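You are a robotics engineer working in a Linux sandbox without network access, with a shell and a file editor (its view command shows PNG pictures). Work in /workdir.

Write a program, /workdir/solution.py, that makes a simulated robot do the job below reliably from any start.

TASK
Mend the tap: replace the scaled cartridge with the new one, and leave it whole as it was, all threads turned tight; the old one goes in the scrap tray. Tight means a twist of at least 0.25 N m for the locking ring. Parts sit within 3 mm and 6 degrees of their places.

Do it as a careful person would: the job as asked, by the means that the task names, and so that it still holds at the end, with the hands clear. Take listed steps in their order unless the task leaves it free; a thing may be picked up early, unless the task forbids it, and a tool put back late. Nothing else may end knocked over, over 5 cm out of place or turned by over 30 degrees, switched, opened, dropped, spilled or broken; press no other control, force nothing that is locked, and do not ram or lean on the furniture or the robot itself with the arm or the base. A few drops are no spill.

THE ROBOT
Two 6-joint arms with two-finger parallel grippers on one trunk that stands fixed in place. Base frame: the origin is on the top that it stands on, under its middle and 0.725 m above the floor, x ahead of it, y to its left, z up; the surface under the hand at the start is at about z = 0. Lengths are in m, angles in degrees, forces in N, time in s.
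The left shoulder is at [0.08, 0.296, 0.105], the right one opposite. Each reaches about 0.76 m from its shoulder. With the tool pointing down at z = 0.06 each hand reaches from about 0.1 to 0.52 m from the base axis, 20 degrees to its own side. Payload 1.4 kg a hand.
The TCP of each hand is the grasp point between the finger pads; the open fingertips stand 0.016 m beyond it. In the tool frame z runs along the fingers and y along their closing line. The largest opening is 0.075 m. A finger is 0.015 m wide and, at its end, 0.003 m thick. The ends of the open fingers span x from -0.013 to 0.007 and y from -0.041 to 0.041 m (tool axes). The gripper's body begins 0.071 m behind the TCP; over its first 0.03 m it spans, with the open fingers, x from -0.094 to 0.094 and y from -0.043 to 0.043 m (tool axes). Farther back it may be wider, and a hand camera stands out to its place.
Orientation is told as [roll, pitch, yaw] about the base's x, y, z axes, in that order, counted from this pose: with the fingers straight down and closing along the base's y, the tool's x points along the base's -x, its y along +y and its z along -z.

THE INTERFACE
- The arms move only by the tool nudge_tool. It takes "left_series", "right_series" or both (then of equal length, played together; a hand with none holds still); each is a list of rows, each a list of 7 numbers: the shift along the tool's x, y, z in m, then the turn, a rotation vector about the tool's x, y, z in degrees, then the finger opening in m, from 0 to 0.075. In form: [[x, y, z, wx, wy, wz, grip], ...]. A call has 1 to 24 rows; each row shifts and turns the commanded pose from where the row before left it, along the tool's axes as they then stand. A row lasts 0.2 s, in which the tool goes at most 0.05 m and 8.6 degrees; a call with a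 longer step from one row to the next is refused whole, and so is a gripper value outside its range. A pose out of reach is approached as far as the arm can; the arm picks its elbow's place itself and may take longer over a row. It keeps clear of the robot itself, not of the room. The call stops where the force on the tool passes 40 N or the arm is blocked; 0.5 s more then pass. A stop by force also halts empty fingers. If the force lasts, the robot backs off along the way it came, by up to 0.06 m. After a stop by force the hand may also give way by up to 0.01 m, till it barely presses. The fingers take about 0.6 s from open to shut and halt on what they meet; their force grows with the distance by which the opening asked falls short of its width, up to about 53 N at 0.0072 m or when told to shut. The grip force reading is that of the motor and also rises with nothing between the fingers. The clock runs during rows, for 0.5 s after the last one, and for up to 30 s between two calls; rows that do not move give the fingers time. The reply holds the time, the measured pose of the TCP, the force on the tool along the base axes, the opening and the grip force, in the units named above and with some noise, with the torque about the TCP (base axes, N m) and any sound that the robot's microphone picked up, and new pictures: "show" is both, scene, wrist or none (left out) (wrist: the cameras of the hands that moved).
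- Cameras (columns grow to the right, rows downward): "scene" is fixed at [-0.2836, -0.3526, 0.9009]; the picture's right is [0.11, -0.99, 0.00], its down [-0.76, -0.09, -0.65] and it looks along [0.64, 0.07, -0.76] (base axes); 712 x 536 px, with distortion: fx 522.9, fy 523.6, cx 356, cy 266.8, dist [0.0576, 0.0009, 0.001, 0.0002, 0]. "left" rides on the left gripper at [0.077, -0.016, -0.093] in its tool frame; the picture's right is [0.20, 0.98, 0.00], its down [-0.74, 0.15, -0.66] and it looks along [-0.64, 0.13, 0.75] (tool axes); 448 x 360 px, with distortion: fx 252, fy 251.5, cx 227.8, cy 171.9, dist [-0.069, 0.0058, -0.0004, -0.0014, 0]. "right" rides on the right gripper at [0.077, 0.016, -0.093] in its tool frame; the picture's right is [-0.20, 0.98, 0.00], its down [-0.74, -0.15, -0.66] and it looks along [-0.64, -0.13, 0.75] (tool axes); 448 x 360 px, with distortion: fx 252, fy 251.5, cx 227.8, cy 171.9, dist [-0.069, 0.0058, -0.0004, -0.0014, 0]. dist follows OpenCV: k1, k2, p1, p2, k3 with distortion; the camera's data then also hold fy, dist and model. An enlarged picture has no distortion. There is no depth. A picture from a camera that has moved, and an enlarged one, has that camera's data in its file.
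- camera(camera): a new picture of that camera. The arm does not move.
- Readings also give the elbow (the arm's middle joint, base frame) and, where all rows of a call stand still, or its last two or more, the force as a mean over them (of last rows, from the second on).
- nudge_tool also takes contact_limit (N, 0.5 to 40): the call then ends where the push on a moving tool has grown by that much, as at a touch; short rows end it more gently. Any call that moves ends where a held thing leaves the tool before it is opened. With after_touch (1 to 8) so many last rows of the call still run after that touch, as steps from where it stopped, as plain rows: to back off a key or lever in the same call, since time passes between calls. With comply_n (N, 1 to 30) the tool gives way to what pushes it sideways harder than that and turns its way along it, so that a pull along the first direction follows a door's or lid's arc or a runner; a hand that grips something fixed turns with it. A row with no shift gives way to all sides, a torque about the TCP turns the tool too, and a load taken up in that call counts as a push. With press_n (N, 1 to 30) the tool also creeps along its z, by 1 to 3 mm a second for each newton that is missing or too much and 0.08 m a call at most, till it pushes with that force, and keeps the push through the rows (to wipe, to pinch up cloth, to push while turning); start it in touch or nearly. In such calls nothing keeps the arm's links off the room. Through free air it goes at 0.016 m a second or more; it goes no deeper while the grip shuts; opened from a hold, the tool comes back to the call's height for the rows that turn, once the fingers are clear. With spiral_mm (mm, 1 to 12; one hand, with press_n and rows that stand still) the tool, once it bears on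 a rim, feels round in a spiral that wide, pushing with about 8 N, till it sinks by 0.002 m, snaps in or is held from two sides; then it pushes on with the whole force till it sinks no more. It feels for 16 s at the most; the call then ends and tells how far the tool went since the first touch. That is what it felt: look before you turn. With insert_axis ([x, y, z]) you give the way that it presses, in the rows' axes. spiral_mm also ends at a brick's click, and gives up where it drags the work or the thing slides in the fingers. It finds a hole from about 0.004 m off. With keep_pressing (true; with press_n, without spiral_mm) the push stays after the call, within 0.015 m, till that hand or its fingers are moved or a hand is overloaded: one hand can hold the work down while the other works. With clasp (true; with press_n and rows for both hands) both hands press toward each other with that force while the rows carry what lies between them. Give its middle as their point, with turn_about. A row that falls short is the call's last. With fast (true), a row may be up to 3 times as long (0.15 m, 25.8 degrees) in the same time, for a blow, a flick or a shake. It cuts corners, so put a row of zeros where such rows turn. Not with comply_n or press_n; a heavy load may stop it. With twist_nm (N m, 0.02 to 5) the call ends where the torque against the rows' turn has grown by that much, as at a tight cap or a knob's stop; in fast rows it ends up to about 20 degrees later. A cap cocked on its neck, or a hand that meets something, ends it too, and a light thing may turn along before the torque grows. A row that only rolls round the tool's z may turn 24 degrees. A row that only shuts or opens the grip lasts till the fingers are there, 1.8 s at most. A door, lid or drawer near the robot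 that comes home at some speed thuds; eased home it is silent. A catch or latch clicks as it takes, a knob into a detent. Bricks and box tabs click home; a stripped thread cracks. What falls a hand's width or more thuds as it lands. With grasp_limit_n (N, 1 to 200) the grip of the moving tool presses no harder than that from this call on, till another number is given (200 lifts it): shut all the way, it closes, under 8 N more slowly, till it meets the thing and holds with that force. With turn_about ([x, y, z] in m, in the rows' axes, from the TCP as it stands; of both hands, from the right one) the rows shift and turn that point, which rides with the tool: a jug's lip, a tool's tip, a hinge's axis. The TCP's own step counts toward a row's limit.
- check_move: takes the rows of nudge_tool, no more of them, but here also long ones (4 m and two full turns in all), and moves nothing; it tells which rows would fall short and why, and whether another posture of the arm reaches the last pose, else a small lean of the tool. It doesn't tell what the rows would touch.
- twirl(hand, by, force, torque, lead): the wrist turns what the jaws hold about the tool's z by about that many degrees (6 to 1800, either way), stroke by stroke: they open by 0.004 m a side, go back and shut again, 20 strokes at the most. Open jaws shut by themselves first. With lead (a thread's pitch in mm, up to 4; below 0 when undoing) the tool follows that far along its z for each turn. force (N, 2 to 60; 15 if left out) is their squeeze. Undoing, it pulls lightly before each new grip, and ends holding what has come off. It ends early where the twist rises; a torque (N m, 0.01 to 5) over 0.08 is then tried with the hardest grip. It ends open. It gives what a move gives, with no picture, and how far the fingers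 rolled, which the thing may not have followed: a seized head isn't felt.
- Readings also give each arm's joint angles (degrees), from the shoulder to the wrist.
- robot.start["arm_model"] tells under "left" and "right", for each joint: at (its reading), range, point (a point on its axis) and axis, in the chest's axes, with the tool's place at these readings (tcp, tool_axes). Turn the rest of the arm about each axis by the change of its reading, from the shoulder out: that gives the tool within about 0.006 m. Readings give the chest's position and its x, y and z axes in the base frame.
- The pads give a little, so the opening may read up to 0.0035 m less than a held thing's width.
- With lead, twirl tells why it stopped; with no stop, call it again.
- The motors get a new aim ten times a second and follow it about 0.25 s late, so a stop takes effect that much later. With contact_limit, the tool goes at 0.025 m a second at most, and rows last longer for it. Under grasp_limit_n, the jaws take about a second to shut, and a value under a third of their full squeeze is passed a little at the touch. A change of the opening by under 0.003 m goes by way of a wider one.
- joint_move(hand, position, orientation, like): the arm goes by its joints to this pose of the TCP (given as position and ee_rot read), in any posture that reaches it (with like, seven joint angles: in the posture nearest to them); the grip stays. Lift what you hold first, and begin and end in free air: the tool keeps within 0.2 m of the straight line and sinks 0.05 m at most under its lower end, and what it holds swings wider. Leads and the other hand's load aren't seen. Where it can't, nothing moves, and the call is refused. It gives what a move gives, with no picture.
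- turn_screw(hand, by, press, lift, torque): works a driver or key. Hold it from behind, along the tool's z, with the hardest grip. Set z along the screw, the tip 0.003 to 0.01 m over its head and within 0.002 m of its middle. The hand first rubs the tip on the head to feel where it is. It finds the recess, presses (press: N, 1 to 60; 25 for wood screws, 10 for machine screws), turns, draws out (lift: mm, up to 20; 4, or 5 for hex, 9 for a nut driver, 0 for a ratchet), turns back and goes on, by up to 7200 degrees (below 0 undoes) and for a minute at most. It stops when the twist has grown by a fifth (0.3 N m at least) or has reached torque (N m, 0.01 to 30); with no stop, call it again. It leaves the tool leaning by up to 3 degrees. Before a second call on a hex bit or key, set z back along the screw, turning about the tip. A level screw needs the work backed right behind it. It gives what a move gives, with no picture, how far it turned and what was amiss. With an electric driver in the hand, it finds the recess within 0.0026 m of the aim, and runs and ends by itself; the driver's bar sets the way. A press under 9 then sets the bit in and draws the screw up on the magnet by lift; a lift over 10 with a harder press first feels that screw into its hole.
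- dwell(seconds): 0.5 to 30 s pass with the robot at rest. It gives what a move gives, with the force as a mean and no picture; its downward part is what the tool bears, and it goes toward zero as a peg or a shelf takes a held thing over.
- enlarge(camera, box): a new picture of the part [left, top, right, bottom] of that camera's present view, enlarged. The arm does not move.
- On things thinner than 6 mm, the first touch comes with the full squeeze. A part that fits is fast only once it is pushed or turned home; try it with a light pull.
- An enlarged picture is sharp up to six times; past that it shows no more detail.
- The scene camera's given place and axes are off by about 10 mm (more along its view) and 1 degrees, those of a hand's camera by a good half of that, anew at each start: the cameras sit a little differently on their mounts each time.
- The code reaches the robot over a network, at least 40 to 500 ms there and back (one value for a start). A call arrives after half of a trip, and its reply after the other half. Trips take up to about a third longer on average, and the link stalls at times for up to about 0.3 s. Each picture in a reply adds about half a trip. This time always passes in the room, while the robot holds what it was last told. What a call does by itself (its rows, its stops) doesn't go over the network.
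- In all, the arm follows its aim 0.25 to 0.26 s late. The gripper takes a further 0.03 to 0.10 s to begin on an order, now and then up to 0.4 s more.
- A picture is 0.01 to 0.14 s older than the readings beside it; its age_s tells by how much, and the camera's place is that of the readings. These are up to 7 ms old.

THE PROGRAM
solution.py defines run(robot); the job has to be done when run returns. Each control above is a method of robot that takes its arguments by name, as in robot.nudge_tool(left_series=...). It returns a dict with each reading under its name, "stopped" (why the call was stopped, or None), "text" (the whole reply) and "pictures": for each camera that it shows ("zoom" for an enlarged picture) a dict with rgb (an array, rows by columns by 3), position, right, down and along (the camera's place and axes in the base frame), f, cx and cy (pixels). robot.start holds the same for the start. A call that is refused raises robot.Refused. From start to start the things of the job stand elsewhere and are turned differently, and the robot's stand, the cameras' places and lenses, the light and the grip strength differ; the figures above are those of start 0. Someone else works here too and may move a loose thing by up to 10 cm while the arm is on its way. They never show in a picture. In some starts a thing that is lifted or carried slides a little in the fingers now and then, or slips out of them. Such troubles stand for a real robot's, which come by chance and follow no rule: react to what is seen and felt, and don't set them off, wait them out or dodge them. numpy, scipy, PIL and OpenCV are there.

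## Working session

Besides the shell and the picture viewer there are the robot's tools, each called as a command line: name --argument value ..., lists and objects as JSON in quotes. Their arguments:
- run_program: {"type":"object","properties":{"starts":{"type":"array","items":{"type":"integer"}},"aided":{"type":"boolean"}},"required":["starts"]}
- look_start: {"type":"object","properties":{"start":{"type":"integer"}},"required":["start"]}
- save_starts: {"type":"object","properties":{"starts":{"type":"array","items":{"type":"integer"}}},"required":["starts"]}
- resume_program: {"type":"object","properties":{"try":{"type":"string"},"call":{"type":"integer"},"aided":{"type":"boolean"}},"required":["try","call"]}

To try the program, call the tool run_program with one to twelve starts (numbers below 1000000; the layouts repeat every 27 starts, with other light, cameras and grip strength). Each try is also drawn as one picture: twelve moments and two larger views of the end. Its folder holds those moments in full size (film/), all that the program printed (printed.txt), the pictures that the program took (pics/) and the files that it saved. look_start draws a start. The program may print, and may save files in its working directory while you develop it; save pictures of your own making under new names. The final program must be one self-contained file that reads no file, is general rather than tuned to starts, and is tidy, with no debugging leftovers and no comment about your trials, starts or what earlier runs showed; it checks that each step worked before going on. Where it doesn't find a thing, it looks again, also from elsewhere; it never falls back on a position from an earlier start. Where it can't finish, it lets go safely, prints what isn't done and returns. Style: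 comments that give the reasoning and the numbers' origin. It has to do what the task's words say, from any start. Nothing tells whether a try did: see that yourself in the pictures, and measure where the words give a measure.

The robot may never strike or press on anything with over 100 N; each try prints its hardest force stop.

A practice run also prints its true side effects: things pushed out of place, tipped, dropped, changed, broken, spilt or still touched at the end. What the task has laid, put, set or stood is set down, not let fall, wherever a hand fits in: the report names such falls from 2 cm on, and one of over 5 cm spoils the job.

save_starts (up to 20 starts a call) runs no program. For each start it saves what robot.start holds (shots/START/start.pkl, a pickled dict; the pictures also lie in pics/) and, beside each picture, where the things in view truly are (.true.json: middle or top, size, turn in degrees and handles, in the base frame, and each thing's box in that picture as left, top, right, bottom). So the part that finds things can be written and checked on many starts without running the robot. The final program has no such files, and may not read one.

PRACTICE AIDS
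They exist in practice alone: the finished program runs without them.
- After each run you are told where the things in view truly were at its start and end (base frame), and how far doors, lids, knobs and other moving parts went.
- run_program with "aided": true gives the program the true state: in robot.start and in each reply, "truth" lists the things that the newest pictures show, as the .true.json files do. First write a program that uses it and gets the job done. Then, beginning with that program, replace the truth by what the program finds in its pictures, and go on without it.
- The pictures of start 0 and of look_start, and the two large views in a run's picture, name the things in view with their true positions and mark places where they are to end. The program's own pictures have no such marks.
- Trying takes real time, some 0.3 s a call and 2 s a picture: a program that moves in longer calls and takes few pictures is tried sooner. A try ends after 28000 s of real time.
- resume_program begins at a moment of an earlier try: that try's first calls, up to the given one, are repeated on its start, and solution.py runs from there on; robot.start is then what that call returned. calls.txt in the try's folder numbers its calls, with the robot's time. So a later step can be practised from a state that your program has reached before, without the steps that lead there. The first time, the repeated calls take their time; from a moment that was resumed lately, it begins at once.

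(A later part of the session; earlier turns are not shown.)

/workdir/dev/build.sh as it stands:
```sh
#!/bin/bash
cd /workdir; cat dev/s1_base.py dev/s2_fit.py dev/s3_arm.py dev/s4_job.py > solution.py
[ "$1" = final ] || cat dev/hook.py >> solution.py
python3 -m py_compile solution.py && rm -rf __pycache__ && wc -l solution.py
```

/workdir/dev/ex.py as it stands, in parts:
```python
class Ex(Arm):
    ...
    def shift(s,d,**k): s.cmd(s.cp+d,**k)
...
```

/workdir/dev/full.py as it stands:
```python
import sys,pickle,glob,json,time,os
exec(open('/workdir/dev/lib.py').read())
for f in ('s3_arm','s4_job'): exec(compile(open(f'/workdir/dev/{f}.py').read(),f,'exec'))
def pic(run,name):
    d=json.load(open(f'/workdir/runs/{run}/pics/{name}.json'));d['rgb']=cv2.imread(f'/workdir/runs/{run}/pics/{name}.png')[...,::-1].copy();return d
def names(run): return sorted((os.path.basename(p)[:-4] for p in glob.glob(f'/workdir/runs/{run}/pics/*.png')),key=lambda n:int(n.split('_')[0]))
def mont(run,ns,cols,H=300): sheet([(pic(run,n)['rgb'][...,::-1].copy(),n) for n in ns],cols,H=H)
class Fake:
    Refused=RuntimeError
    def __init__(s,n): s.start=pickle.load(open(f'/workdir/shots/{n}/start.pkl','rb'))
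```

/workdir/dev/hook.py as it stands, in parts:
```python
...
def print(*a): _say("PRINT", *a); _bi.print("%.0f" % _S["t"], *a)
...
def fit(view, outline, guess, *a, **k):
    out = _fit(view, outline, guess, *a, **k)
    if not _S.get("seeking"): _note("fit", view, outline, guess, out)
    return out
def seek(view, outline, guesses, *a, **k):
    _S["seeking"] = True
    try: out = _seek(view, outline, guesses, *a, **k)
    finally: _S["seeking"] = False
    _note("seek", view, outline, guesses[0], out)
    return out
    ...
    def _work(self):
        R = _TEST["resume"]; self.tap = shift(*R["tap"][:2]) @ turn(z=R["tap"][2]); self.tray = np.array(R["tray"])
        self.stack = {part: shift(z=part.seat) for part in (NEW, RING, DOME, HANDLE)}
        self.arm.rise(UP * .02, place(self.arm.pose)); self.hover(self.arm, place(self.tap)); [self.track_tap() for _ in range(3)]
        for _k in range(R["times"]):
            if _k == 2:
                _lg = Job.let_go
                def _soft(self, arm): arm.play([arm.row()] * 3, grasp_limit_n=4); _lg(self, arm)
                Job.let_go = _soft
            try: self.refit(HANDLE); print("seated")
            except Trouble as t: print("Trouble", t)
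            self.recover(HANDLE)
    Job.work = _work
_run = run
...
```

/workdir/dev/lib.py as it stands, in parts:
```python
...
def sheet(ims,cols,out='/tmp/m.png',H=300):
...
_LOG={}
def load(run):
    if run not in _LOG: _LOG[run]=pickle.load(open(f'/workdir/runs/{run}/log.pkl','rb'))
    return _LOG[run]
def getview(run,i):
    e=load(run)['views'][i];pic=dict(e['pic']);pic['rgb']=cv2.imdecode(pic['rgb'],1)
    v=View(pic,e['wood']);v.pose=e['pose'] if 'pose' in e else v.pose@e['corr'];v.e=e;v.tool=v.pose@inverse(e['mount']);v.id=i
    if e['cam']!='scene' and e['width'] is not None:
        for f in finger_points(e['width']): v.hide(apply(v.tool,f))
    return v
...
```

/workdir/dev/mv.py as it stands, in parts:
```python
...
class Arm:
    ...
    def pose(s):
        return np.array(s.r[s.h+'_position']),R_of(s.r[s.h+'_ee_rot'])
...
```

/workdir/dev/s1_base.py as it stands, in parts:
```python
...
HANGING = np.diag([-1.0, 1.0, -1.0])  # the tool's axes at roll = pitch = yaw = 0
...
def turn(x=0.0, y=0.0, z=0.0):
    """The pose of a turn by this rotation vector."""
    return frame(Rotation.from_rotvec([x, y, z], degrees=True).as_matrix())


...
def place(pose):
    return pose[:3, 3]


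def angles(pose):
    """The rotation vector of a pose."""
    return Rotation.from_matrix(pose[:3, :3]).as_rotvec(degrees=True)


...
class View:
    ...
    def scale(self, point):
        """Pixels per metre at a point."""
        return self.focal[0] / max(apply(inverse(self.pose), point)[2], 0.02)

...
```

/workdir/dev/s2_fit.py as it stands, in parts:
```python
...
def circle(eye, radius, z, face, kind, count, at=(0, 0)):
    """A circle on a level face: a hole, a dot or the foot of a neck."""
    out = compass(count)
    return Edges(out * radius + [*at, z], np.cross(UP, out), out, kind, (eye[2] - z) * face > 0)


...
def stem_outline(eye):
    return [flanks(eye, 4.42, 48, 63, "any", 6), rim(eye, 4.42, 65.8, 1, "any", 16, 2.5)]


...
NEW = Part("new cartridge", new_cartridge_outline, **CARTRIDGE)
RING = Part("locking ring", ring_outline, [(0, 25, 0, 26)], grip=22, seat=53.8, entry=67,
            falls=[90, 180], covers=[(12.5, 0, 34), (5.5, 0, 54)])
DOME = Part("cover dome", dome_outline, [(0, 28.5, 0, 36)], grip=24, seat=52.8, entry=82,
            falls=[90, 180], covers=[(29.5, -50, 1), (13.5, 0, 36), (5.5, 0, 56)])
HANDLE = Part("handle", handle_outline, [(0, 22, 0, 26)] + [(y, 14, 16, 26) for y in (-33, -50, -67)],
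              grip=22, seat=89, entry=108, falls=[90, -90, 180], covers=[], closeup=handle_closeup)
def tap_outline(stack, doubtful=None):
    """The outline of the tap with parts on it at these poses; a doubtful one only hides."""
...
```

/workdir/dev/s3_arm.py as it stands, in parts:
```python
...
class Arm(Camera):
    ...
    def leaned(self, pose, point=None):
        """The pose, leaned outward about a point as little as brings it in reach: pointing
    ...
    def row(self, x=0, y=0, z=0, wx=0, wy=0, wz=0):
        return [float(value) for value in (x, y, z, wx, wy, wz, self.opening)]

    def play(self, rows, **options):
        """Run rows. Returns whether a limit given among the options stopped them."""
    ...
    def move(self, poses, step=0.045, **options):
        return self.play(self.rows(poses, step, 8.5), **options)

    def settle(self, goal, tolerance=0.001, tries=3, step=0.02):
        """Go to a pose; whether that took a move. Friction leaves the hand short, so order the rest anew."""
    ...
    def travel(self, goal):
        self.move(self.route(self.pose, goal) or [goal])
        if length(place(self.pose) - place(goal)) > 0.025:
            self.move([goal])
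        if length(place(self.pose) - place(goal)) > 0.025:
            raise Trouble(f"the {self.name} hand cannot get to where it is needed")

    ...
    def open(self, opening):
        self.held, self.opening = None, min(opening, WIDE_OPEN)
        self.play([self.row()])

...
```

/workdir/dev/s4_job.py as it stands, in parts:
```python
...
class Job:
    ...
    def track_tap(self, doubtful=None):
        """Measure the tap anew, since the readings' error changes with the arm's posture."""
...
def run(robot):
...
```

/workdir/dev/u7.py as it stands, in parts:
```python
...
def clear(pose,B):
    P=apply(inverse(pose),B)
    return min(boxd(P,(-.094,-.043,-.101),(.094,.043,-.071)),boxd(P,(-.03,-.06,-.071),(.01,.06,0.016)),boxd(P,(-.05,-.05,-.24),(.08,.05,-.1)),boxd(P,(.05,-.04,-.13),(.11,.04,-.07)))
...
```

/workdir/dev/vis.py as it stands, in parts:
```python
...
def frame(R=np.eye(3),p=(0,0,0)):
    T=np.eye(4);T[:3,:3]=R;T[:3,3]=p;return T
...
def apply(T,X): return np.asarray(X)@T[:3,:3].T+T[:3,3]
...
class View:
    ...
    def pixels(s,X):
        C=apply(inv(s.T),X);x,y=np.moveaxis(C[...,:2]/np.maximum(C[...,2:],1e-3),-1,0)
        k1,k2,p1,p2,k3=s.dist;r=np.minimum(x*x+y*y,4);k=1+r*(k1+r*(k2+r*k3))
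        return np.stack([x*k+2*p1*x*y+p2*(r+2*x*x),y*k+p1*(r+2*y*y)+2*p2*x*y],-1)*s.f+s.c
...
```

resume_program --try "027_start235" --call 428 --aided true

```text
start 235: the program ran to its end; ended at 804 s after 214 calls; force stops 0; side effects: none; picture: runs/030_start235/film.png
truly, at the start (base frame, m): new cartridge middle [0.149, 0.017, 0.033], turned -60.0 degrees; cover dome middle [0.301, -0.124, 0.07], turned -45.0 degrees; tap handle middle [0.281, -0.144, 0.103], turned -45.0 degrees; scrap tray top [0.421, -0.56, 0.004], turned -42.0 degrees; scrap tray middle [0.421, -0.56, 0.011], turned -42.0 degrees; leaflet middle [0.621, 0.017, 0.133], turned -35.0 degrees
truly, at the end (base frame, m): cover dome middle [0.301, -0.124, 0.07], turned -39.0 degrees; tap handle middle [0.28, -0.144, 0.103], turned -46.0 degrees; scaled cartridge middle [0.419, -0.562, 0.037], turned -167.0 degrees; scrap tray top [0.421, -0.56, 0.004], turned -42.0 degrees; scrap tray middle [0.421, -0.56, 0.011], turned -42.0 degrees; leaflet middle [0.621, 0.017, 0.133], turned -35.0 degrees
0 []
610 Trouble the handle does not sit in its place
685 Trouble the handle does not sit in its place
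743 seated
797 Trouble the handle does not sit in its place
804 Not done: strip the handle.
804 Not done: strip the cover dome.
804 Not done: strip the locking ring.
804 Not done: scrap the scaled cartridge.
804 Not done: refit the new cartridge.
804 Not done: refit the locking ring.
804 Not done: refit the cover dome.
804 Not done: refit the handle.
```

```bash
cd /workdir; grep "heard\|PRESS_ON\|grasp_limit_n': 4\|PRINT" runs/030_start235/log.txt | tr -s ' ' | cut -c1-200 | grep -v "Not done"; grep -m1 -A18 PRESS_ON runs/030_start235/log.txt | tr -s ' '| cut -c1-200
```

```text
 0.0 PRINT []
 594.6 #42 r 3r d=[-0.1 -0. 6. ] w=[-0. -0. 0.] g=0 -> p=[ 301.1 -127.4 110.1] e=[0.1, 1.8, 40.6] F=[3.2, 2.1, 6.0] Tz=-0.03 o=43.1 heard: snap
 596.5 #44 r 1r d=[0. 0. 0.] w=[0. 0. 0.] g=58 -> p=[ 299.8 -129.2 109. ] e=[0.1, 2.3, 40.5] F=[0.6, 0.6, 1.1] Tz=-0.02 o=58.7 heard: pop
 597.7 PRESS_ON handle
 606.0 #51 r 2r d=[ 0. -0. 6.] w=[-0. -0. 0.] g=6 -> p=[ 301.8 -128. 131.9] e=[-0.1, 1.3, 40.5] F=[2.5, 3.6, 8.9] Tz=0.03 o=7.5 heard: snap
 607.8 #53 r 2r d=[ -0.2 0. -12.1] w=[ 0. 0. -0.] g=6 -> p=[ 300.8 -128.3 137.4] e=[0.0, 2.5, 40.6] F=[-3.0, -1.9, -2.7] Tz=0.02 o=7.6 heard: pop
 609.8 PRINT Trouble the handle does not sit in its place
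 671.0 #93 r 2r d=[0.2 0. 6. ] w=[-0. 0. 0.] g=0 -> p=[ 301. -126.6 112.4] e=[0.0, -0.6, 41.3] F=[2.8, 0.4, 7.1] Tz=0.0 o=43.8 heard: snap
 672.8 #95 r 1r d=[0. 0. 0.] w=[0. 0. 0.] g=59 -> p=[ 301. -126.8 112. ] e=[0.2, -0.4, 41.2] F=[-1.2, -0.4, 0.3] Tz=-0.02 o=58.5 heard: pop
 674.0 PRESS_ON handle
 681.6 #101 r 3r d=[-0. 0. 6.] w=[-0. -0. 0.] g=6 -> p=[ 301.6 -126.1 132.5] e=[0.2, 2.0, 41.1] F=[1.7, 1.1, 6.7] Tz=-0.03 o=6.9 heard: snap
 683.4 #103 r 2r d=[ -0. 0. -11.3] w=[ 0. -0. -0.] g=6 -> p=[ 300.3 -126.6 137.1] e=[0.2, 2.3, 41.2] F=[-1.7, -1.6, -0.4] Tz=0.01 o=7.0 heard: pop
 685.4 PRINT Trouble the handle does not sit in its place
 726.0 #145 r 2r d=[-0.2 0. 6. ] w=[ 0. 0. -0.] g=0 -> p=[ 301.1 -127.6 112.7] e=[-0.5, 2.5, 41.3] F=[3.7, 3.4, 3.6] Tz=0.0 o=43.3 heard: snap
 728.0 #147 r 3r d=[0. 0. 0.] w=[0. 0. 0.] g=0 {'grasp_limit_n': 4} -> p=[ 300.7 -127.2 112.6] e=[-0.4, 2.5, 41.4] F=[0.9, 1.5, 3.1] Tz=0.02 o=43.9
 729.0 #148 r 1r d=[0. 0. 0.] w=[0. 0. 0.] g=59 -> p=[ 300.7 -127.2 112.5] e=[-0.4, 2.5, 41.4] F=[0.4, 1.6, 0.6] Tz=-0.01 o=58.9 heard: pop
 730.2 PRESS_ON handle
 739.9 #155 r 2r d=[0. 0. 6.] w=[-0. -0. 0.] g=6 -> p=[ 301.3 -126.3 132. ] e=[-0.4, 0.4, 41.4] F=[1.5, 2.7, 6.4] Tz=0.02 o=6.7 heard: snap
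 743.0 PRINT seated
 764.7 #180 r 5r d=[ -0.4 -0. -27.1] w=[-0. -0. 0.] g=0 -> p=[ 301.5 -125.3 136.9] e=[-0.3, 0.9, 40.8] F=[-1.6, -2.2, -2.9] Tz=0.01 o=43.5 heard: pop
 780.8 #196 r 2r d=[ 0.1 -0. 6. ] w=[ 0. -0. 0.] g=0 -> p=[ 301.8 -127.1 112.5] e=[0.2, 0.8, 40.7] F=[2.2, 3.3, 6.6] Tz=0.01 o=43.5 heard: snap
 782.9 #198 r 3r d=[0. 0. 0.] w=[0. 0. 0.] g=0 {'grasp_limit_n': 4} -> p=[ 301.7 -127.1 112.6] e=[0.2, 0.8, 40.7] F=[0.7, 1.4, 4.3] Tz=0.01 o=43.9
 783.9 #199 r 1r d=[0. 0. 0.] w=[0. 0. 0.] g=59 -> p=[ 301.7 -127.2 112.6] e=[0.2, 0.9, 40.7] F=[1.1, 0.8, 2.1] Tz=-0.03 o=58.9 heard: pop
 785.1 PRESS_ON handle
 792.8 #204 r 2r d=[ 0.1 -0. 6. ] w=[ 0. 0. -0.] g=6 -> p=[ 301.4 -127.7 132.5] e=[0.3, 0.6, 40.6] F=[3.7, 1.6, 3.6] Tz=0.04 o=5.3 heard: snap
 794.6 #206 r 2r d=[ -0.3 0.1 -11.8] w=[-0. 0. 0.] g=6 -> p=[ 301.8 -128.7 138.6] e=[0.3, 1.2, 40.5] F=[-1.5, -1.4, -0.8] Tz=0.02 o=5.2 heard: pop
 796.9 PRINT Trouble the handle does not sit in its place
 597.7 PRESS_ON handle
 597.7 TRACK_TAP
 597.7 seek v13 1.00/97 moved [-0.4 0. -0.4][-0. 0. 0.] -> <[ 297.6 -131.1 2.4][ -2.2 -0. -49. ]>
 602.2 #47 r 1r d=[0. 0. 0.] w=[0. 0. 0.] g=6 -> p=[ 301.2 -128.5 140.6] e=[0.2, 2.8, 40.5] F=[1.8, 0.9, 1.0] Tz=-0.03 o=7.6
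 602.2 OVER_AXIS 0.041
 602.2 = <[ 0. 0. 41.][-180. 0. -90.5]>
 603.0 #48 r 1r d=[-0.9 0.4 1.2] w=[ 0.2 -0.6 -0. ] g=6 -> p=[ 301. -128.2 140.1] e=[0.0, 2.7, 40.6] F=[2.2, -0.1, 1.4] Tz=0.04 o=7.6
 603.0 settled press_on tol 1.5 over 0.8 miss 1.1
 603.0 SNAP_HOME handle
 604.0 #49 r 2r d=[-0.1 -0. 6. ] w=[-0. -0. -0.] g=6 -> p=[ 301.5 -128. 134.2] e=[0.0, 2.6, 40.6] F=[1.0, 1.0, 2.4] Tz=-0.05 o=7.6
 605.0 #50 r 2r d=[-0. -0. 6.] w=[-0. -0. 0.] g=6 -> p=[ 301.9 -128.1 132.3] e=[0.0, 2.1, 40.5] F=[2.3, 2.0, 2.4] Tz=0.01 o=7.6
 606.0 #51 r 2r d=[ 0. -0. 6.] w=[-0. -0. 0.] g=6 -> p=[ 301.8 -128. 131.9] e=[-0.1, 1.3, 40.5] F=[2.5, 3.6, 8.9] Tz=0.03 o=7.5 heard: snap
 606.8 #52 r 1r d=[-0.1 -0. -4.8] w=[ 0. 0. -0.] g=6 -> p=[ 301. -127.5 132.2] e=[0.0, 1.4, 40.7] F=[-2.4, -1.4, 1.8] Tz=0.04 o=7.5
 606.8 = True
 606.8 LIFT_OFF 0.101
 607.8 #53 r 2r d=[ -0.2 0. -12.1] w=[ 0. 0. -0.] g=6 -> p=[ 300.8 -128.3 137.4] e=[0.0, 2.5, 40.6] F=[-3.0, -1.9, -2.7] Tz=0.02 o=7.6 heard: pop
 608.6 #54 r 1r d=[-0.8 0.5 -6.9] w=[ 0. -1.1 -0.1] g=6 -> p=[ 302.5 -127.1 143.2] e=[0.0, 1.7, 40.5] F=[1.0, 1.4, 0.2] Tz=-0.01 o=7.6
 608.6 settled lift_off tol 5.0 over -1.1 miss 1.6
 609.8 #55 r 1r d=[0. 0. 0.] w=[0. 0. 0.] g=75 -> p=[ 302.3 -127.1 144.5] e=[-0.1, 1.5, 40.7] F=[0.2, 0.1, -0.5] Tz=-0.01 o=74.8
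```

```bash
cd /workdir && cat > /tmp/a.py <<'E'
exec(open('/workdir/dev/lib.py').read())
for run,t0 in(('030_start235',0),('020_start178',400),('024_start231',400)):
  last={}
  for i,e in enumerate(load(run)['views']):
    for n in('new cartridge','locking ring','cover dome','tap handle'):
        t=(e['truth'] or {}).get(n)
        if t and t['centre'][2]>.06 and t['centre'][2]<(.105 if 'handle' in n else .077) and (e['t']>t0 or i<3):
            s=str([t.get(k) for k in('centre','yaw','tilt','foot_top_z')])
            if last.get(n)!=s and not(n=='locking ring' and run[:3]!='030'): print(run[-3:],i,round(e['t']),n,s)
            last[n]=s
E
python3 /tmp/a.py; grep seated runs/030_start235/log.txt | tr -s ' ' | cut -c1-100; awk '$1>=735 && $1<=743' runs/030_start235/log.txt | grep '#' | tr -s ' ' | cut -c1-180
```

```text
235 0 558 cover dome [[0.301, -0.124, 0.07], -39.0, 0, [0.052, 0.088]]
235 0 558 tap handle [[0.28, -0.144, 0.103], -46.0, 1, [0.09, 0.117]]
235 8 576 new cartridge [[0.3, -0.124, 0.075], -95.0, 0, [0.042, 0.108]]
235 10 579 locking ring [[0.301, -0.124, 0.069], -179.0, 0, [0.056, 0.081]]
235 13 598 tap handle [[0.281, -0.144, 0.103], -45.0, 1, [0.09, 0.117]]
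235 14 610 tap handle [[0.28, -0.144, 0.101], -46.0, 4, [0.084, 0.118]]
235 27 674 tap handle [[0.281, -0.144, 0.103], -45.0, 1, [0.09, 0.117]]
235 28 685 tap handle [[0.28, -0.144, 0.101], -45.0, 4, [0.084, 0.118]]
235 41 730 tap handle [[0.281, -0.144, 0.103], -45.0, 1, [0.09, 0.117]]
235 42 743 tap handle [[0.281, -0.143, 0.103], -45.0, 0, [0.089, 0.116]]
235 54 785 tap handle [[0.281, -0.144, 0.103], -45.0, 1, [0.09, 0.117]]
235 55 797 tap handle [[0.28, -0.144, 0.103], -46.0, 1, [0.09, 0.117]]
178 0 0 cover dome [[0.23, -0.194, 0.07], -45.0, 0, [0.052, 0.088]]
178 0 0 tap handle [[0.21, -0.214, 0.103], -45.0, 0, [0.089, 0.116]]
178 101 400 new cartridge [[0.229, -0.195, 0.075], 64.0, 0, [0.042, 0.108]]
178 129 588 cover dome [[0.23, -0.194, 0.07], -40.0, 0, [0.052, 0.088]]
178 141 632 tap handle [[0.21, -0.214, 0.103], -45.0, 1, [0.09, 0.117]]
178 154 675 tap handle [[0.21, -0.214, 0.103], -45.0, 0, [0.089, 0.116]]
231 0 0 cover dome [[0.301, -0.194, 0.07], -45.0, 0, [0.052, 0.088]]
231 0 0 tap handle [[0.281, -0.214, 0.103], -45.0, 0, [0.089, 0.116]]
231 81 413 new cartridge [[0.3, -0.194, 0.075], 132.0, 0, [0.042, 0.108]]
231 100 577 cover dome [[0.301, -0.194, 0.07], -41.0, 0, [0.052, 0.088]]
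 609.8 seek v14 seated 0.51/49 moved [ 0.3 -0.1 -12.9][ 0. 0.2 11. ] -> <[ 300.2 -128.2 90.5][ -2.1 
 613.1 seek v16 seated 0.45/48 moved [ 0.3 0.1 -11.7][-0.3 0.2 11.7] -> <[ 303.3 -131.7 88.2][ -2.1 
 685.4 seek v28 seated 0.48/46 moved [ 0.3 -0.1 -12.7][ 0. 0.2 11.3] -> <[ 300.1 -128.9 90.7][ -2.1 
 688.6 seek v30 seated 0.50/53 moved [ 0.4 0.2 -11.9][-0.3 0.2 12.1] -> <[ 303.2 -131.6 88.3][ -2.1 
 743.0 seek v42 seated 0.78/75 moved [ 0.1 -0.2 -11.9][-0. -0. 11.8] -> <[ 300. -128.6 91.3][ -2. -0
 743.0 PRINT seated
 747.9 seek v44 seated 0.73/78 moved [ 0.1 -0. -11.9][ 0.3 0.1 11.7] -> <[ 302.8 -131.3 88.2][ -1.5 
 796.9 seek v55 seated 0.79/76 moved [ 0.2 -0.6 -10.6][ 0.4 0.1 11.4] -> <[ 300.2 -128.6 92.5][ -1.7
 799.5 seek v57 seated 0.73/78 moved [ 0.3 -0.1 -10.7][ 0.8 0.2 11.2] -> <[ 303.1 -131.5 89.6][ -1.1
 735.9 #151 r 1r d=[0. 0. 0.] w=[0. 0. 0.] g=6 -> p=[ 298.5 -127.9 140.5] e=[-0.6, 3.1, 41.4] F=[-0.1, 0.1, -0.2] Tz=-0.01 o=6.7
 736.9 #152 r 1r d=[-1.6 -0.5 1.1] w=[-0.5 -1.3 0. ] g=6 -> p=[ 300.2 -127.2 139.5] e=[-0.4, 2.4, 41.4] F=[-1.6, -0.7, -1.3] Tz=0.02 o=6.7
 737.9 #153 r 2r d=[-0.1 0. 6. ] w=[-0. 0. 0.] g=6 -> p=[ 300.8 -126.7 134. ] e=[-0.3, 2.2, 41.4] F=[1.6, 1.8, 2.0] Tz=-0.01 o=6.7
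 738.9 #154 r 2r d=[-0. 0. 6.] w=[-0. -0. 0.] g=6 -> p=[ 301.1 -126.4 132.4] e=[-0.4, 1.6, 41.4] F=[1.5, 1.8, 5.3] Tz=-0.04 o=6.7
 739.9 #155 r 2r d=[0. 0. 6.] w=[-0. -0. 0.] g=6 -> p=[ 301.3 -126.3 132. ] e=[-0.4, 0.4, 41.4] F=[1.5, 2.7, 6.4] Tz=0.02 o=6.7 heard: snap
 740.7 #156 r 1r d=[-0.1 -0. -5.5] w=[ 0. 0. -0.] g=6 -> p=[ 301.1 -126.7 132.2] e=[-0.4, 0.7, 41.4] F=[-3.2, -1.2, 0.4] Tz=-0.03 o=6.7
 741.7 #157 r 2r d=[ -0.2 -0.1 -12.1] w=[ 0. -0. 0.] g=6 -> p=[ 299.8 -127.1 139.7] e=[-0.3, 1.7, 41.4] F=[-2.9, -2.3, -1.3] Tz=0.0 o=6.7
 743.0 #158 r 1r d=[0. 0. 0.] w=[0. 0. 0.] g=75 -> p=[ 300.6 -126.8 139.6] e=[-0.2, 1.7, 41.4] F=[-0.1, -1.4, -0.1] Tz=0.02 o=75.2
```

```bash
cd /workdir && cat > /tmp/b.py <<'E'
exec(open('/workdir/dev/full.py').read())
run='027_start235';wood=View(pic(run,'434_right')).wood;ims=[]
def go(v,tap,tag):
    stack={p:shift(z=p.seat) for p in (NEW,RING,DOME)}
    tap,s,c=seek(v,tap_outline(stack,NEW),[tap@turn(z=y) for y in(-4,0,4)],(.014,.014,.01),[.006]*3+[3]*3,tap)
    tap,s,c=fit(v,tap_outline(stack,NEW),tap,[.004]*3+[2]*3)
    d,s1,_=fit(v,DOME.seated_outline,tap@stack[DOME],[.002]*3+[1,1,.1],.003)
    n,s2,_=fit(v,lambda e:[circle(e,12,46,1,'bright',32)]+stem_outline(e)+[circle(e,4.42,46,1,'dark',16)],tap@stack[NEW],[.002]*3+[2,2,.1],.002,tap@shift(z=.088))
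    print(tag,'dome %.2f'%s1,place(inverse(tap)@d)*1000,angles(inverse(tap)@d),'neck in dome %.2f'%s2,apply(inverse(d)@n,[0,0,.046])*1000,'top',apply(inverse(d)@n,[0,0,.066])*1000)
    c=v.pixels(apply(d,[0,0,.035])).astype(int);r=int(.04*v.scale(place(d)))
    ims.append((v.rgb.astype(np.uint8)[max(0,c[1]-r):c[1]+r,max(0,c[0]-r):c[0]+r,::-1].copy(),tag))
go(View(pic(run,'431_zoom'),wood),shift(.299,-.13,0)@turn(z=-49),'235')
for run in ['020_start178','019_start136','018_start115','023_start208','023_start210','023_start203','023_start212']:
    L=load(run);F=[f for f in L['fits'] if f['where'][-3:]==['refit','see_on_tap','track_tap'] and 'cover dome' in L['views'][f['v']]['stack'] and 'handle' not in L['views'][f['v']]['stack']]
    go(getview(run,F[-1]['v']),F[-1]['pose'],run[-3:]);_LOG.clear()
sheet(ims,4,H=330)
E
python3 /tmp/b.py
```

```text
235 dome 0.67 [-0.3 -1.2 53.3] [ 0.1 -0.1  0. ] neck in dome 0.60 [ 0.6 -0.5 34.2] top [ 0.5 -0.5 54.2]
178 dome 0.64 [-0.1 -0.7 52.7] [ 0.  -0.2 -0. ] neck in dome 0.63 [-0.3 -1.1 34.8] top [-0.1 -1.  54.8]
136 dome 0.71 [-0.  -0.6 52.9] [ 0.  -0.4  0. ] neck in dome 0.63 [ 0.3 -0.2 35. ] top [ 0.7  0.  55. ]
115 dome 0.63 [-0.1 -0.6 53. ] [ 0.3 -0.2 -0. ] neck in dome 0.54 [-0.1 -0.7 35.1] top [ 0.2 -0.4 55.1]
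208 dome 0.69 [ 0.1  0.3 51.7] [-0.  0.  0.] neck in dome 0.71 [ 0.5 -1.8 36.8] top [ 0.5 -1.4 56.8]
210 dome 0.67 [-0.2 -1.  53.1] [ 0.2 -0.2  0. ] neck in dome 0.50 [-0.3  0.4 34.7] top [-0.2  0.6 54.7]
203 dome 0.67 [-0.3 -0.9 53. ] [ 0.1 -0.1  0. ] neck in dome 0.54 [ 0.  -0.7 35. ] top [ 0.2 -0.3 55. ]
212 dome 0.60 [ 0.2 -0.1 52.3] [ 0.  -0.2 -0. ] neck in dome 0.56 [-0.2 -1.2 35.9] top [ 0.  -1.  55.9]
```

View /tmp/m.png

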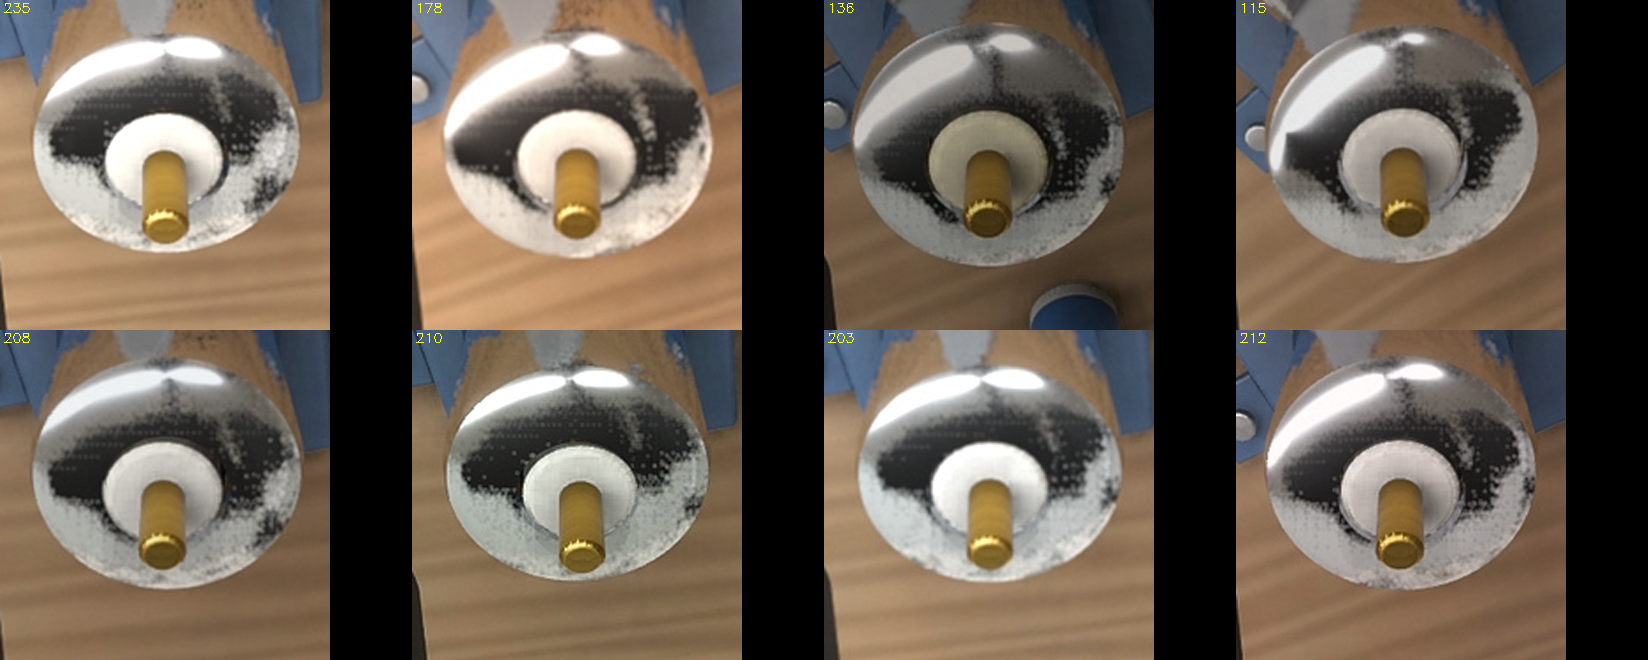

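```bash
cd /workdir && python3 - <<'E'
s=open('/workdir/dev/hook.py').read()
i=s.index('        for _k in range(R["times"]):');j=s.index('    Job.work = _work')
s=s[:i]+'''        exec(open("/workdir/dev/exp.py").read(), {**globals(), "self": self})
'''+s[j:]
open('/workdir/dev/hook.py','w').write(s)
E
cat > dev/exp.py <<'E'
arm=self.arm;part=HANDLE
def at(h,x=0,y=0): return arm.leaned(self.tap@shift(x,y,part.seat+h)@turn(z=90)@frame(HANGING))
def heard(): return [l for l in arm.reply['text'].split('\n') if 'heard' in l]
arm.travel(at(.05));self.track_tap(doubtful=part);down=-self.tap[:3,2]
def loosen():
    arm.open(.058);arm.settle(at(.022),.002,2);arm.opening=0;arm.play([arm.row()],grasp_limit_n=30)
    arm.move([shift(*down*-.012)@arm.pose],.004);h=heard();arm.open(.058);arm.move([at(.05)],.015);return h
for rep in range(4):
  for name,extra,y,pace in (('hard',.02,0,.01),('hardslow',.02,0,.0015),('lever',0,-.012,.01),('back',0,.012,.01)):
    if arm.opening!=.006: arm.open(.006)
    arm.settle(at(.048,0,y),.002,1);arm.snapped=False;lead=0
    for k in range(5):
        if arm.snapped: break
        z=arm.pose[2,3];arm.move([shift(*down*(.012 if k==0 else .006))@arm.pose],.003)
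    sn=arm.snapped
    if extra: arm.play([arm.row(z=extra/5)]*5+[arm.row()]*3)
    F=arm.reply['right_wrist_force'];s2=arm.snapped
    n=int((extra+.02)/pace);arm.play([arm.row(z=-(extra+.02)/n)]*n)
    ok=arm.snapped
    print(name,'snap',sn,s2,F,'HELD' if ok else 'popped',loosen() if ok else '')
E
dev/build.sh
```

```text
2052 solution.py
```

resume_program --try "027_start235" --call 428 --aided true

```text
start 235: the program ran to its end; ended at 570 s after 15 calls; force stops 0; side effects: none; picture: runs/031_start235/film.png
truly, at the start (base frame, m): new cartridge middle [0.149, 0.017, 0.033], turned -60.0 degrees; cover dome middle [0.301, -0.124, 0.07], turned -45.0 degrees; tap handle middle [0.281, -0.144, 0.103], turned -45.0 degrees; scrap tray top [0.421, -0.56, 0.004], turned -42.0 degrees; scrap tray middle [0.421, -0.56, 0.011], turned -42.0 degrees; leaflet middle [0.621, 0.017, 0.133], turned -35.0 degrees
truly, at the end (base frame, m): cover dome middle [0.301, -0.124, 0.07], turned -39.0 degrees; tap handle middle [0.28, -0.144, 0.103], turned -46.0 degrees; scaled cartridge middle [0.419, -0.562, 0.037], turned -167.0 degrees; scrap tray top [0.421, -0.56, 0.004], turned -42.0 degrees; leaflet middle [0.621, 0.017, 0.133], turned -35.0 degrees
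0 []
Traceback (most recent call last):
  File "solution.py", line 2048, in run
    _run(robot)
    ~~~~^^^^^^^
  File "solution.py", line 1892, in run
    job.work()
    ~~~~~~~~^^
  File "solution.py", line 2038, in _work
    exec(open("/workdir/dev/exp.py").read(), {**globals(), "self": self})
    ~~~~^^^^^^^^^^^^^^^^^^^^^^^^^^^^^^^^^^^^^^^^^^^^^^^^^^^^^^^^^^^^^^^^^
  File "<string>", line 11, in <module>
  File "solution.py", line 1953, in _st
    if out: _say("settled", _S["stack"][-1], "tol %.1f over %.1f miss %.1f" % (tolerance * 1000, (self.pose[2, 3] - goal[2, 3]) * 1000, length(place(self.pose) - place(goal)) * 1000))
                            ~~~~~~~~~~~^^^^
IndexError: list index out of range
```

```bash
cd /workdir && sed -i '1i _S["stack"].append("exp")' dev/exp.py && dev/build.sh
```

```text
2052 solution.py
```

resume_program --try "027_start235" --call 428 --aided true

```text
start 235: the program ran to its end; ended at 755 s after 142 calls; force stops 0; side effects: none; picture: runs/032_start235/film.png
truly, at the start (base frame, m): new cartridge middle [0.149, 0.017, 0.033], turned -60.0 degrees; cover dome middle [0.301, -0.124, 0.07], turned -45.0 degrees; tap handle middle [0.281, -0.144, 0.103], turned -45.0 degrees; scrap tray top [0.421, -0.56, 0.004], turned -42.0 degrees; scrap tray middle [0.421, -0.56, 0.011], turned -42.0 degrees; leaflet middle [0.621, 0.017, 0.133], turned -35.0 degrees
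truly, at the end (base frame, m): cover dome middle [0.301, -0.124, 0.07], turned -39.0 degrees; tap handle middle [0.279, -0.141, 0.103], turned -51.0 degrees; scaled cartridge middle [0.419, -0.562, 0.037], turned -167.0 degrees; scrap tray top [0.421, -0.56, 0.004], turned -42.0 degrees; scrap tray middle [0.421, -0.56, 0.011], turned -42.0 degrees; leaflet middle [0.621, 0.017, 0.133], turned -35.0 degrees
0 []
575 hard snap True True [2.5, 1.9, 15.6] popped 
586 hardslow snap True True [2.0, 1.7, 14.8] popped 
590 lever snap True True [2.2, 2.0, 8.3] popped 
602 back snap True True [1.3, 2.0, 2.9] HELD []
611 hard snap True True [2.4, 1.1, 19.0] popped 
628 hardslow snap True True [1.2, 1.3, 14.1] HELD ['heard: pop']
642 lever snap True True [1.9, 1.5, 7.8] HELD []
649 back snap True True [0.3, 1.7, 3.0] popped 
654 hard snap True True [1.7, 1.1, 15.0] popped 
673 hardslow snap True True [1.1, 0.3, 13.7] HELD ['heard: pop']
686 lever snap True True [1.2, 2.0, 4.6] HELD ['heard: snap']
701 back snap True True [1.1, 1.5, 3.6] HELD ['heard: snap']
716 hard snap True True [1.5, 1.9, 15.7] HELD []
734 hardslow snap False False [0.2, 1.5, 28.2] popped 
743 lever snap False False [1.4, 2.2, 23.9] popped 
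751 back snap False False [-0.1, 1.4, 25.8] popped 
755 Not done: strip the handle.
755 Not done: strip the cover dome.
755 Not done: strip the locking ring.
755 Not done: scrap the scaled cartridge.
755 Not done: refit the new cartridge.
755 Not done: refit the locking ring.
755 Not done: refit the cover dome.
755 Not done: refit the handle.
```

```bash
cd /workdir && grep "heard\|PRINT" runs/032_start235/log.txt | tr -s ' ' | sed 's/ w=\[[^]]*\]//; s/Tz=[^ ]*//' | cut -c1-150 | grep -v "Not done"
```

```text
 0.0 PRINT []
 571.5 #16 r 5r d=[-0. -0.1 12. ] g=6 -> p=[ 302.3 -128.6 132.6] e=[0.4, 1.5, 40.8] F=[2.4, 1.1, 4.4]  o=7.6 heard: snap
 575.1 #18 r 4r d=[ 0. 0. -40.] g=6 -> p=[ 302.4 -129.3 147.8] e=[0.4, 1.9, 40.7] F=[0.3, 1.1, 0.2]  o=7.6 heard: pop
 575.1 PRINT hard snap True True [2.5, 1.9, 15.6] popped 
 577.3 #20 r 4r d=[-0. -0. 12.] g=6 -> p=[ 301.5 -127.7 132.5] e=[0.3, 1.5, 41.1] F=[1.4, 1.6, 5.0]  o=7.8 heard: snap
 584.9 #22 r 24r d=[ 0. 0. -36.9] g=6 -> p=[ 301.3 -127.5 143.6] e=[0.2, 1.7, 41.1] F=[-0.6, -0.1, -1.2]  o=7.8 heard: pop
 585.9 PRINT hardslow snap True True [2.0, 1.7, 14.8] popped 
 589.5 #26 r 3r d=[0. 0. 6.] g=6 -> p=[ 293. -134.4 132.1] e=[0.0, 1.0, 41.0] F=[2.2, 2.0, 8.3]  o=7.6 heard: snap
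 590.5 #27 r 2r d=[ 0. 0. -20.] g=6 -> p=[ 291.3 -136.3 141.6] e=[0.1, 2.1, 40.9] F=[-1.6, -0.5, -1.0]  o=7.7 heard: pop
 590.5 PRINT lever snap True True [2.2, 2.0, 8.3] popped 
 593.1 #29 r 5r d=[-0. 0. 12.] g=6 -> p=[ 311.2 -119.7 132.7] e=[0.1, 1.9, 40.9] F=[1.3, 2.0, 2.9]  o=7.8 heard: snap
 598.6 #34 r 1r d=[0. 0. 0.] g=0 {'grasp_limit_n': 30} -> p=[ 299.7 -129.3 113.2] e=[0.1, 1.9, 41.0] F=[-0.7, -0.8, -0.4]  o=43.7 heard: pop
 601.8 PRINT back snap True True [1.3, 2.0, 2.9] HELD []
 607.6 #41 r 2r d=[0.1 0. 6. ] g=6 -> p=[ 302.5 -126.9 132. ] e=[0.0, 0.5, 41.0] F=[2.4, 1.2, 7.4]  o=7.1 heard: snap
 611.3 #43 r 4r d=[ 0. 0. -40.] g=6 -> p=[ 301.5 -128.1 141.2] e=[0.1, 1.7, 41.0] F=[-2.1, -1.4, -2.6]  o=7.1 heard: pop
 611.3 PRINT hard snap True True [2.4, 1.1, 19.0] popped 
 612.9 #44 r 5r d=[ 0. 0. 12.] g=6 -> p=[ 302.9 -127. 132.7] e=[0.1, 1.6, 40.9] F=[2.5, 1.8, 2.3]  o=7.1 heard: snap
 626.3 #51 r 3r d=[ 0.1 0. -12. ] g=0 -> p=[ 299.5 -128.7 121.6] e=[0.3, 2.6, 40.8] F=[-0.7, 0.3, -2.4]  o=43.7 heard: pop
 628.3 PRINT hardslow snap True True [1.2, 1.3, 14.1] HELD ['heard: pop']
 633.7 #56 r 4r d=[-0. -0. 12.] g=6 -> p=[ 290.2 -135.8 132.3] e=[0.2, 1.6, 41.2] F=[1.9, 1.5, 7.8]  o=6.5 heard: snap
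 639.1 #61 r 1r d=[0. 0. 0.] g=0 {'grasp_limit_n': 30} -> p=[ 300.6 -129.2 111.5] e=[0.3, 2.1, 40.8] F=[-1.1, -0.8, 0.0]  o=43.4 heard: pop
 642.3 PRINT lever snap True True [1.9, 1.5, 7.8] HELD []
 647.5 #67 r 5r d=[ 0. 0. 12.] g=6 -> p=[ 310.8 -119.6 132.4] e=[0.0, 1.2, 41.0] F=[0.3, 1.7, 3.0]  o=4.9 heard: snap
 648.6 #68 r 2r d=[ 0. 0. -20.] g=6 -> p=[ 309.3 -121.1 147. ] e=[0.1, 1.7, 41.0] F=[-1.9, -1.6, -2.5]  o=5.0 heard: pop
 648.6 PRINT back snap True True [0.3, 1.7, 3.0] popped 
 650.9 #70 r 4r d=[-0. 0. 12.] g=6 -> p=[ 303.2 -126.2 132.2] e=[0.1, 1.7, 40.9] F=[1.6, 1.6, 5.9]  o=4.9 heard: snap
 654.5 #72 r 4r d=[ 0. 0. -40.] g=6 -> p=[ 301.2 -127.5 145.4] e=[0.1, 2.2, 41.0] F=[-0.4, 0.2, -0.6]  o=5.0 heard: pop
 654.5 PRINT hard snap True True [1.7, 1.1, 15.0] popped 
 656.9 #74 r 5r d=[-0. 0. 12.] g=6 -> p=[ 303.3 -126.6 132.7] e=[0.2, 1.5, 40.8] F=[2.6, 3.0, 3.3]  o=4.9 heard: snap
 670.6 #81 r 3r d=[ 0. 0. -12.] g=0 -> p=[ 299.8 -127.9 120.5] e=[0.3, 2.3, 41.0] F=[1.4, 0.4, -1.6]  o=43.7 heard: pop
 672.6 PRINT hardslow snap True True [1.1, 0.3, 13.7] HELD ['heard: pop']
 677.4 #86 r 4r d=[-0. 0. 12.] g=6 -> p=[ 291.3 -136.4 132.3] e=[0.1, 1.5, 41.0] F=[1.2, 2.0, 4.6]  o=7.0 heard: snap
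 682.6 #91 r 1r d=[0. 0. 0.] g=0 {'grasp_limit_n': 30} -> p=[ 299.3 -128.1 111.7] e=[0.3, 2.1, 41.0] F=[-2.2, -2.3, -0.4]  o=43.8 heard: pop
 683.9 #92 r 3r d=[ 0. 0. -12.] g=0 -> p=[ 299.5 -129.1 113.4] e=[0.3, 3.6, 41.0] F=[-0.7, 1.3, -5.2]  o=43.8 heard: snap
 684.9 #93 r 1r d=[0. 0. 0.] g=58 -> p=[ 298.8 -129.3 115.1] e=[0.3, 3.4, 41.0] F=[-0.6, -1.1, -2.4]  o=58.5 heard: pop
 685.9 PRINT lever snap True True [1.2, 2.0, 4.6] HELD ['heard: snap']
 691.6 #97 r 5r d=[-0. -0. 12.] g=6 -> p=[ 311.2 -119.9 132.5] e=[0.1, 1.2, 40.9] F=[1.1, 1.5, 3.6]  o=6.0 heard: snap
 697.4 #102 r 1r d=[0. 0. 0.] g=0 {'grasp_limit_n': 30} -> p=[ 299.5 -129. 113.5] e=[0.3, 1.9, 41.0] F=[-0.7, 1.3, 0.8]  o=43.6 heard: pop
 698.6 #103 r 3r d=[ -0. 0. -12.] g=0 -> p=[ 299.3 -129.2 114.9] e=[0.3, 3.3, 41.0] F=[-2.8, -1.0, -9.0]  o=43.6 heard: snap
 699.6 #104 r 1r d=[0. 0. 0.] g=58 -> p=[ 299.2 -129.3 119.7] e=[0.2, 2.3, 41.0] F=[-2.5, -0.6, -1.8]  o=58.3 heard: pop
 700.6 PRINT back snap True True [1.1, 1.5, 3.6] HELD ['heard: snap']
 705.4 #108 r 4r d=[ 0. 0. 12.] g=6 -> p=[ 302.1 -128. 132.3] e=[0.0, 1.2, 40.9] F=[2.0, 2.0, 5.8]  o=6.4 heard: snap
 715.9 PRINT hard snap True True [1.5, 1.9, 15.7] HELD []
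 734.5 PRINT hardslow snap False False [0.2, 1.5, 28.2] popped 
 742.8 PRINT lever snap False False [1.4, 2.2, 23.9] popped 
 751.3 PRINT back snap False False [-0.1, 1.4, 25.8] popped 
```

```bash
cd /workdir; ls dev; cat dev/test.json; wc -l dev/s*.py; cat dev/build.sh; cat dev/ed.py
```

```text
askew.pkl
bare.pkl
build.sh
cups.pkl
cups2.pkl
e1.py
e2.py
e3.py
e4.py
e5.py
e6.py
e7.py
e8.py
ed.py
end.py
ex.py
exp.py
finger.pkl
fl.sh
full.py
hcases.pkl
hook.py
kin.py
layouts.py
leaf.py
lg.sh
lib.py
loose.pkl
loose0.pkl
loose1.pkl
loose_f.pkl
mont.py
mv.py
new_false0.pkl
new_false1.pkl
new_true0.pkl
new_true1.pkl
old
old15
old16
old17
old18
old20
old22
old24
old25
old27
ontap.pkl
pcases.pkl
s1_base.py
s2_fit.py
s3_arm.py
s4_job.py
sk.py
sl.sh
slips.py
snap.py
state9.pkl
t1.py
t2.py
t3.py
t4.py
t5.py
t6.py
t7.py
t8.py
test.json
test.off
tl.py
tr.py
u1.py
u10.py
u11.py
u12.py
u13.py
u14.py
u15.py
u16.py
u17.py
u18.py
u19.py
u2.py
u20.py
u21.py
u22.py
u23.py
u3.py
u38.py
u39.py
u4.py
u42.py
u43.py
u44.py
u45.py
u46.py
u47.py
u48.py
u49.py
u5.py
u50.py
u51.py
u52.py
u53.py
u54.py
u55.py
u56.py
u57.py
u58.py
u59.py
u6.py
u7.py
u8.py
u9.py
unused.py
vis.py
vw.py
wide.pkl
{"resume":{"tap":[0.301,-0.124,-49],"tray":[0.421,-0.56,0],"layout":19,"times":4}}
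  239 dev/s1_base.py
  583 dev/s2_fit.py
  297 dev/s3_arm.py
  780 dev/s4_job.py
   13 dev/sk.py
   23 dev/slips.py
   12 dev/snap.py
 1947 total
#!/bin/bash
cd /workdir; cat dev/s1_base.py dev/s2_fit.py dev/s3_arm.py dev/s4_job.py > solution.py
[ "$1" = final ] || cat dev/hook.py >> solution.py
python3 -m py_compile solution.py && rm -rf __pycache__ && wc -l solution.py
class Ed:
    def __init__(s,f): s.f='/workdir/dev/'+f+'.py'; s.s=open(s.f).read()
    def rep(s,a,b):
        assert s.s.count(a)==1,(s.s.count(a),a); s.s=s.s.replace(a,b); s.save(); return s
    def between(s,a,b,new):
        i=s.s.index(a); j=s.s.index(b,i); s.s=s.s[:i]+new+s.s[j:]; s.save(); return s
    def save(s): open(s.f,'w').write(s.s)
```

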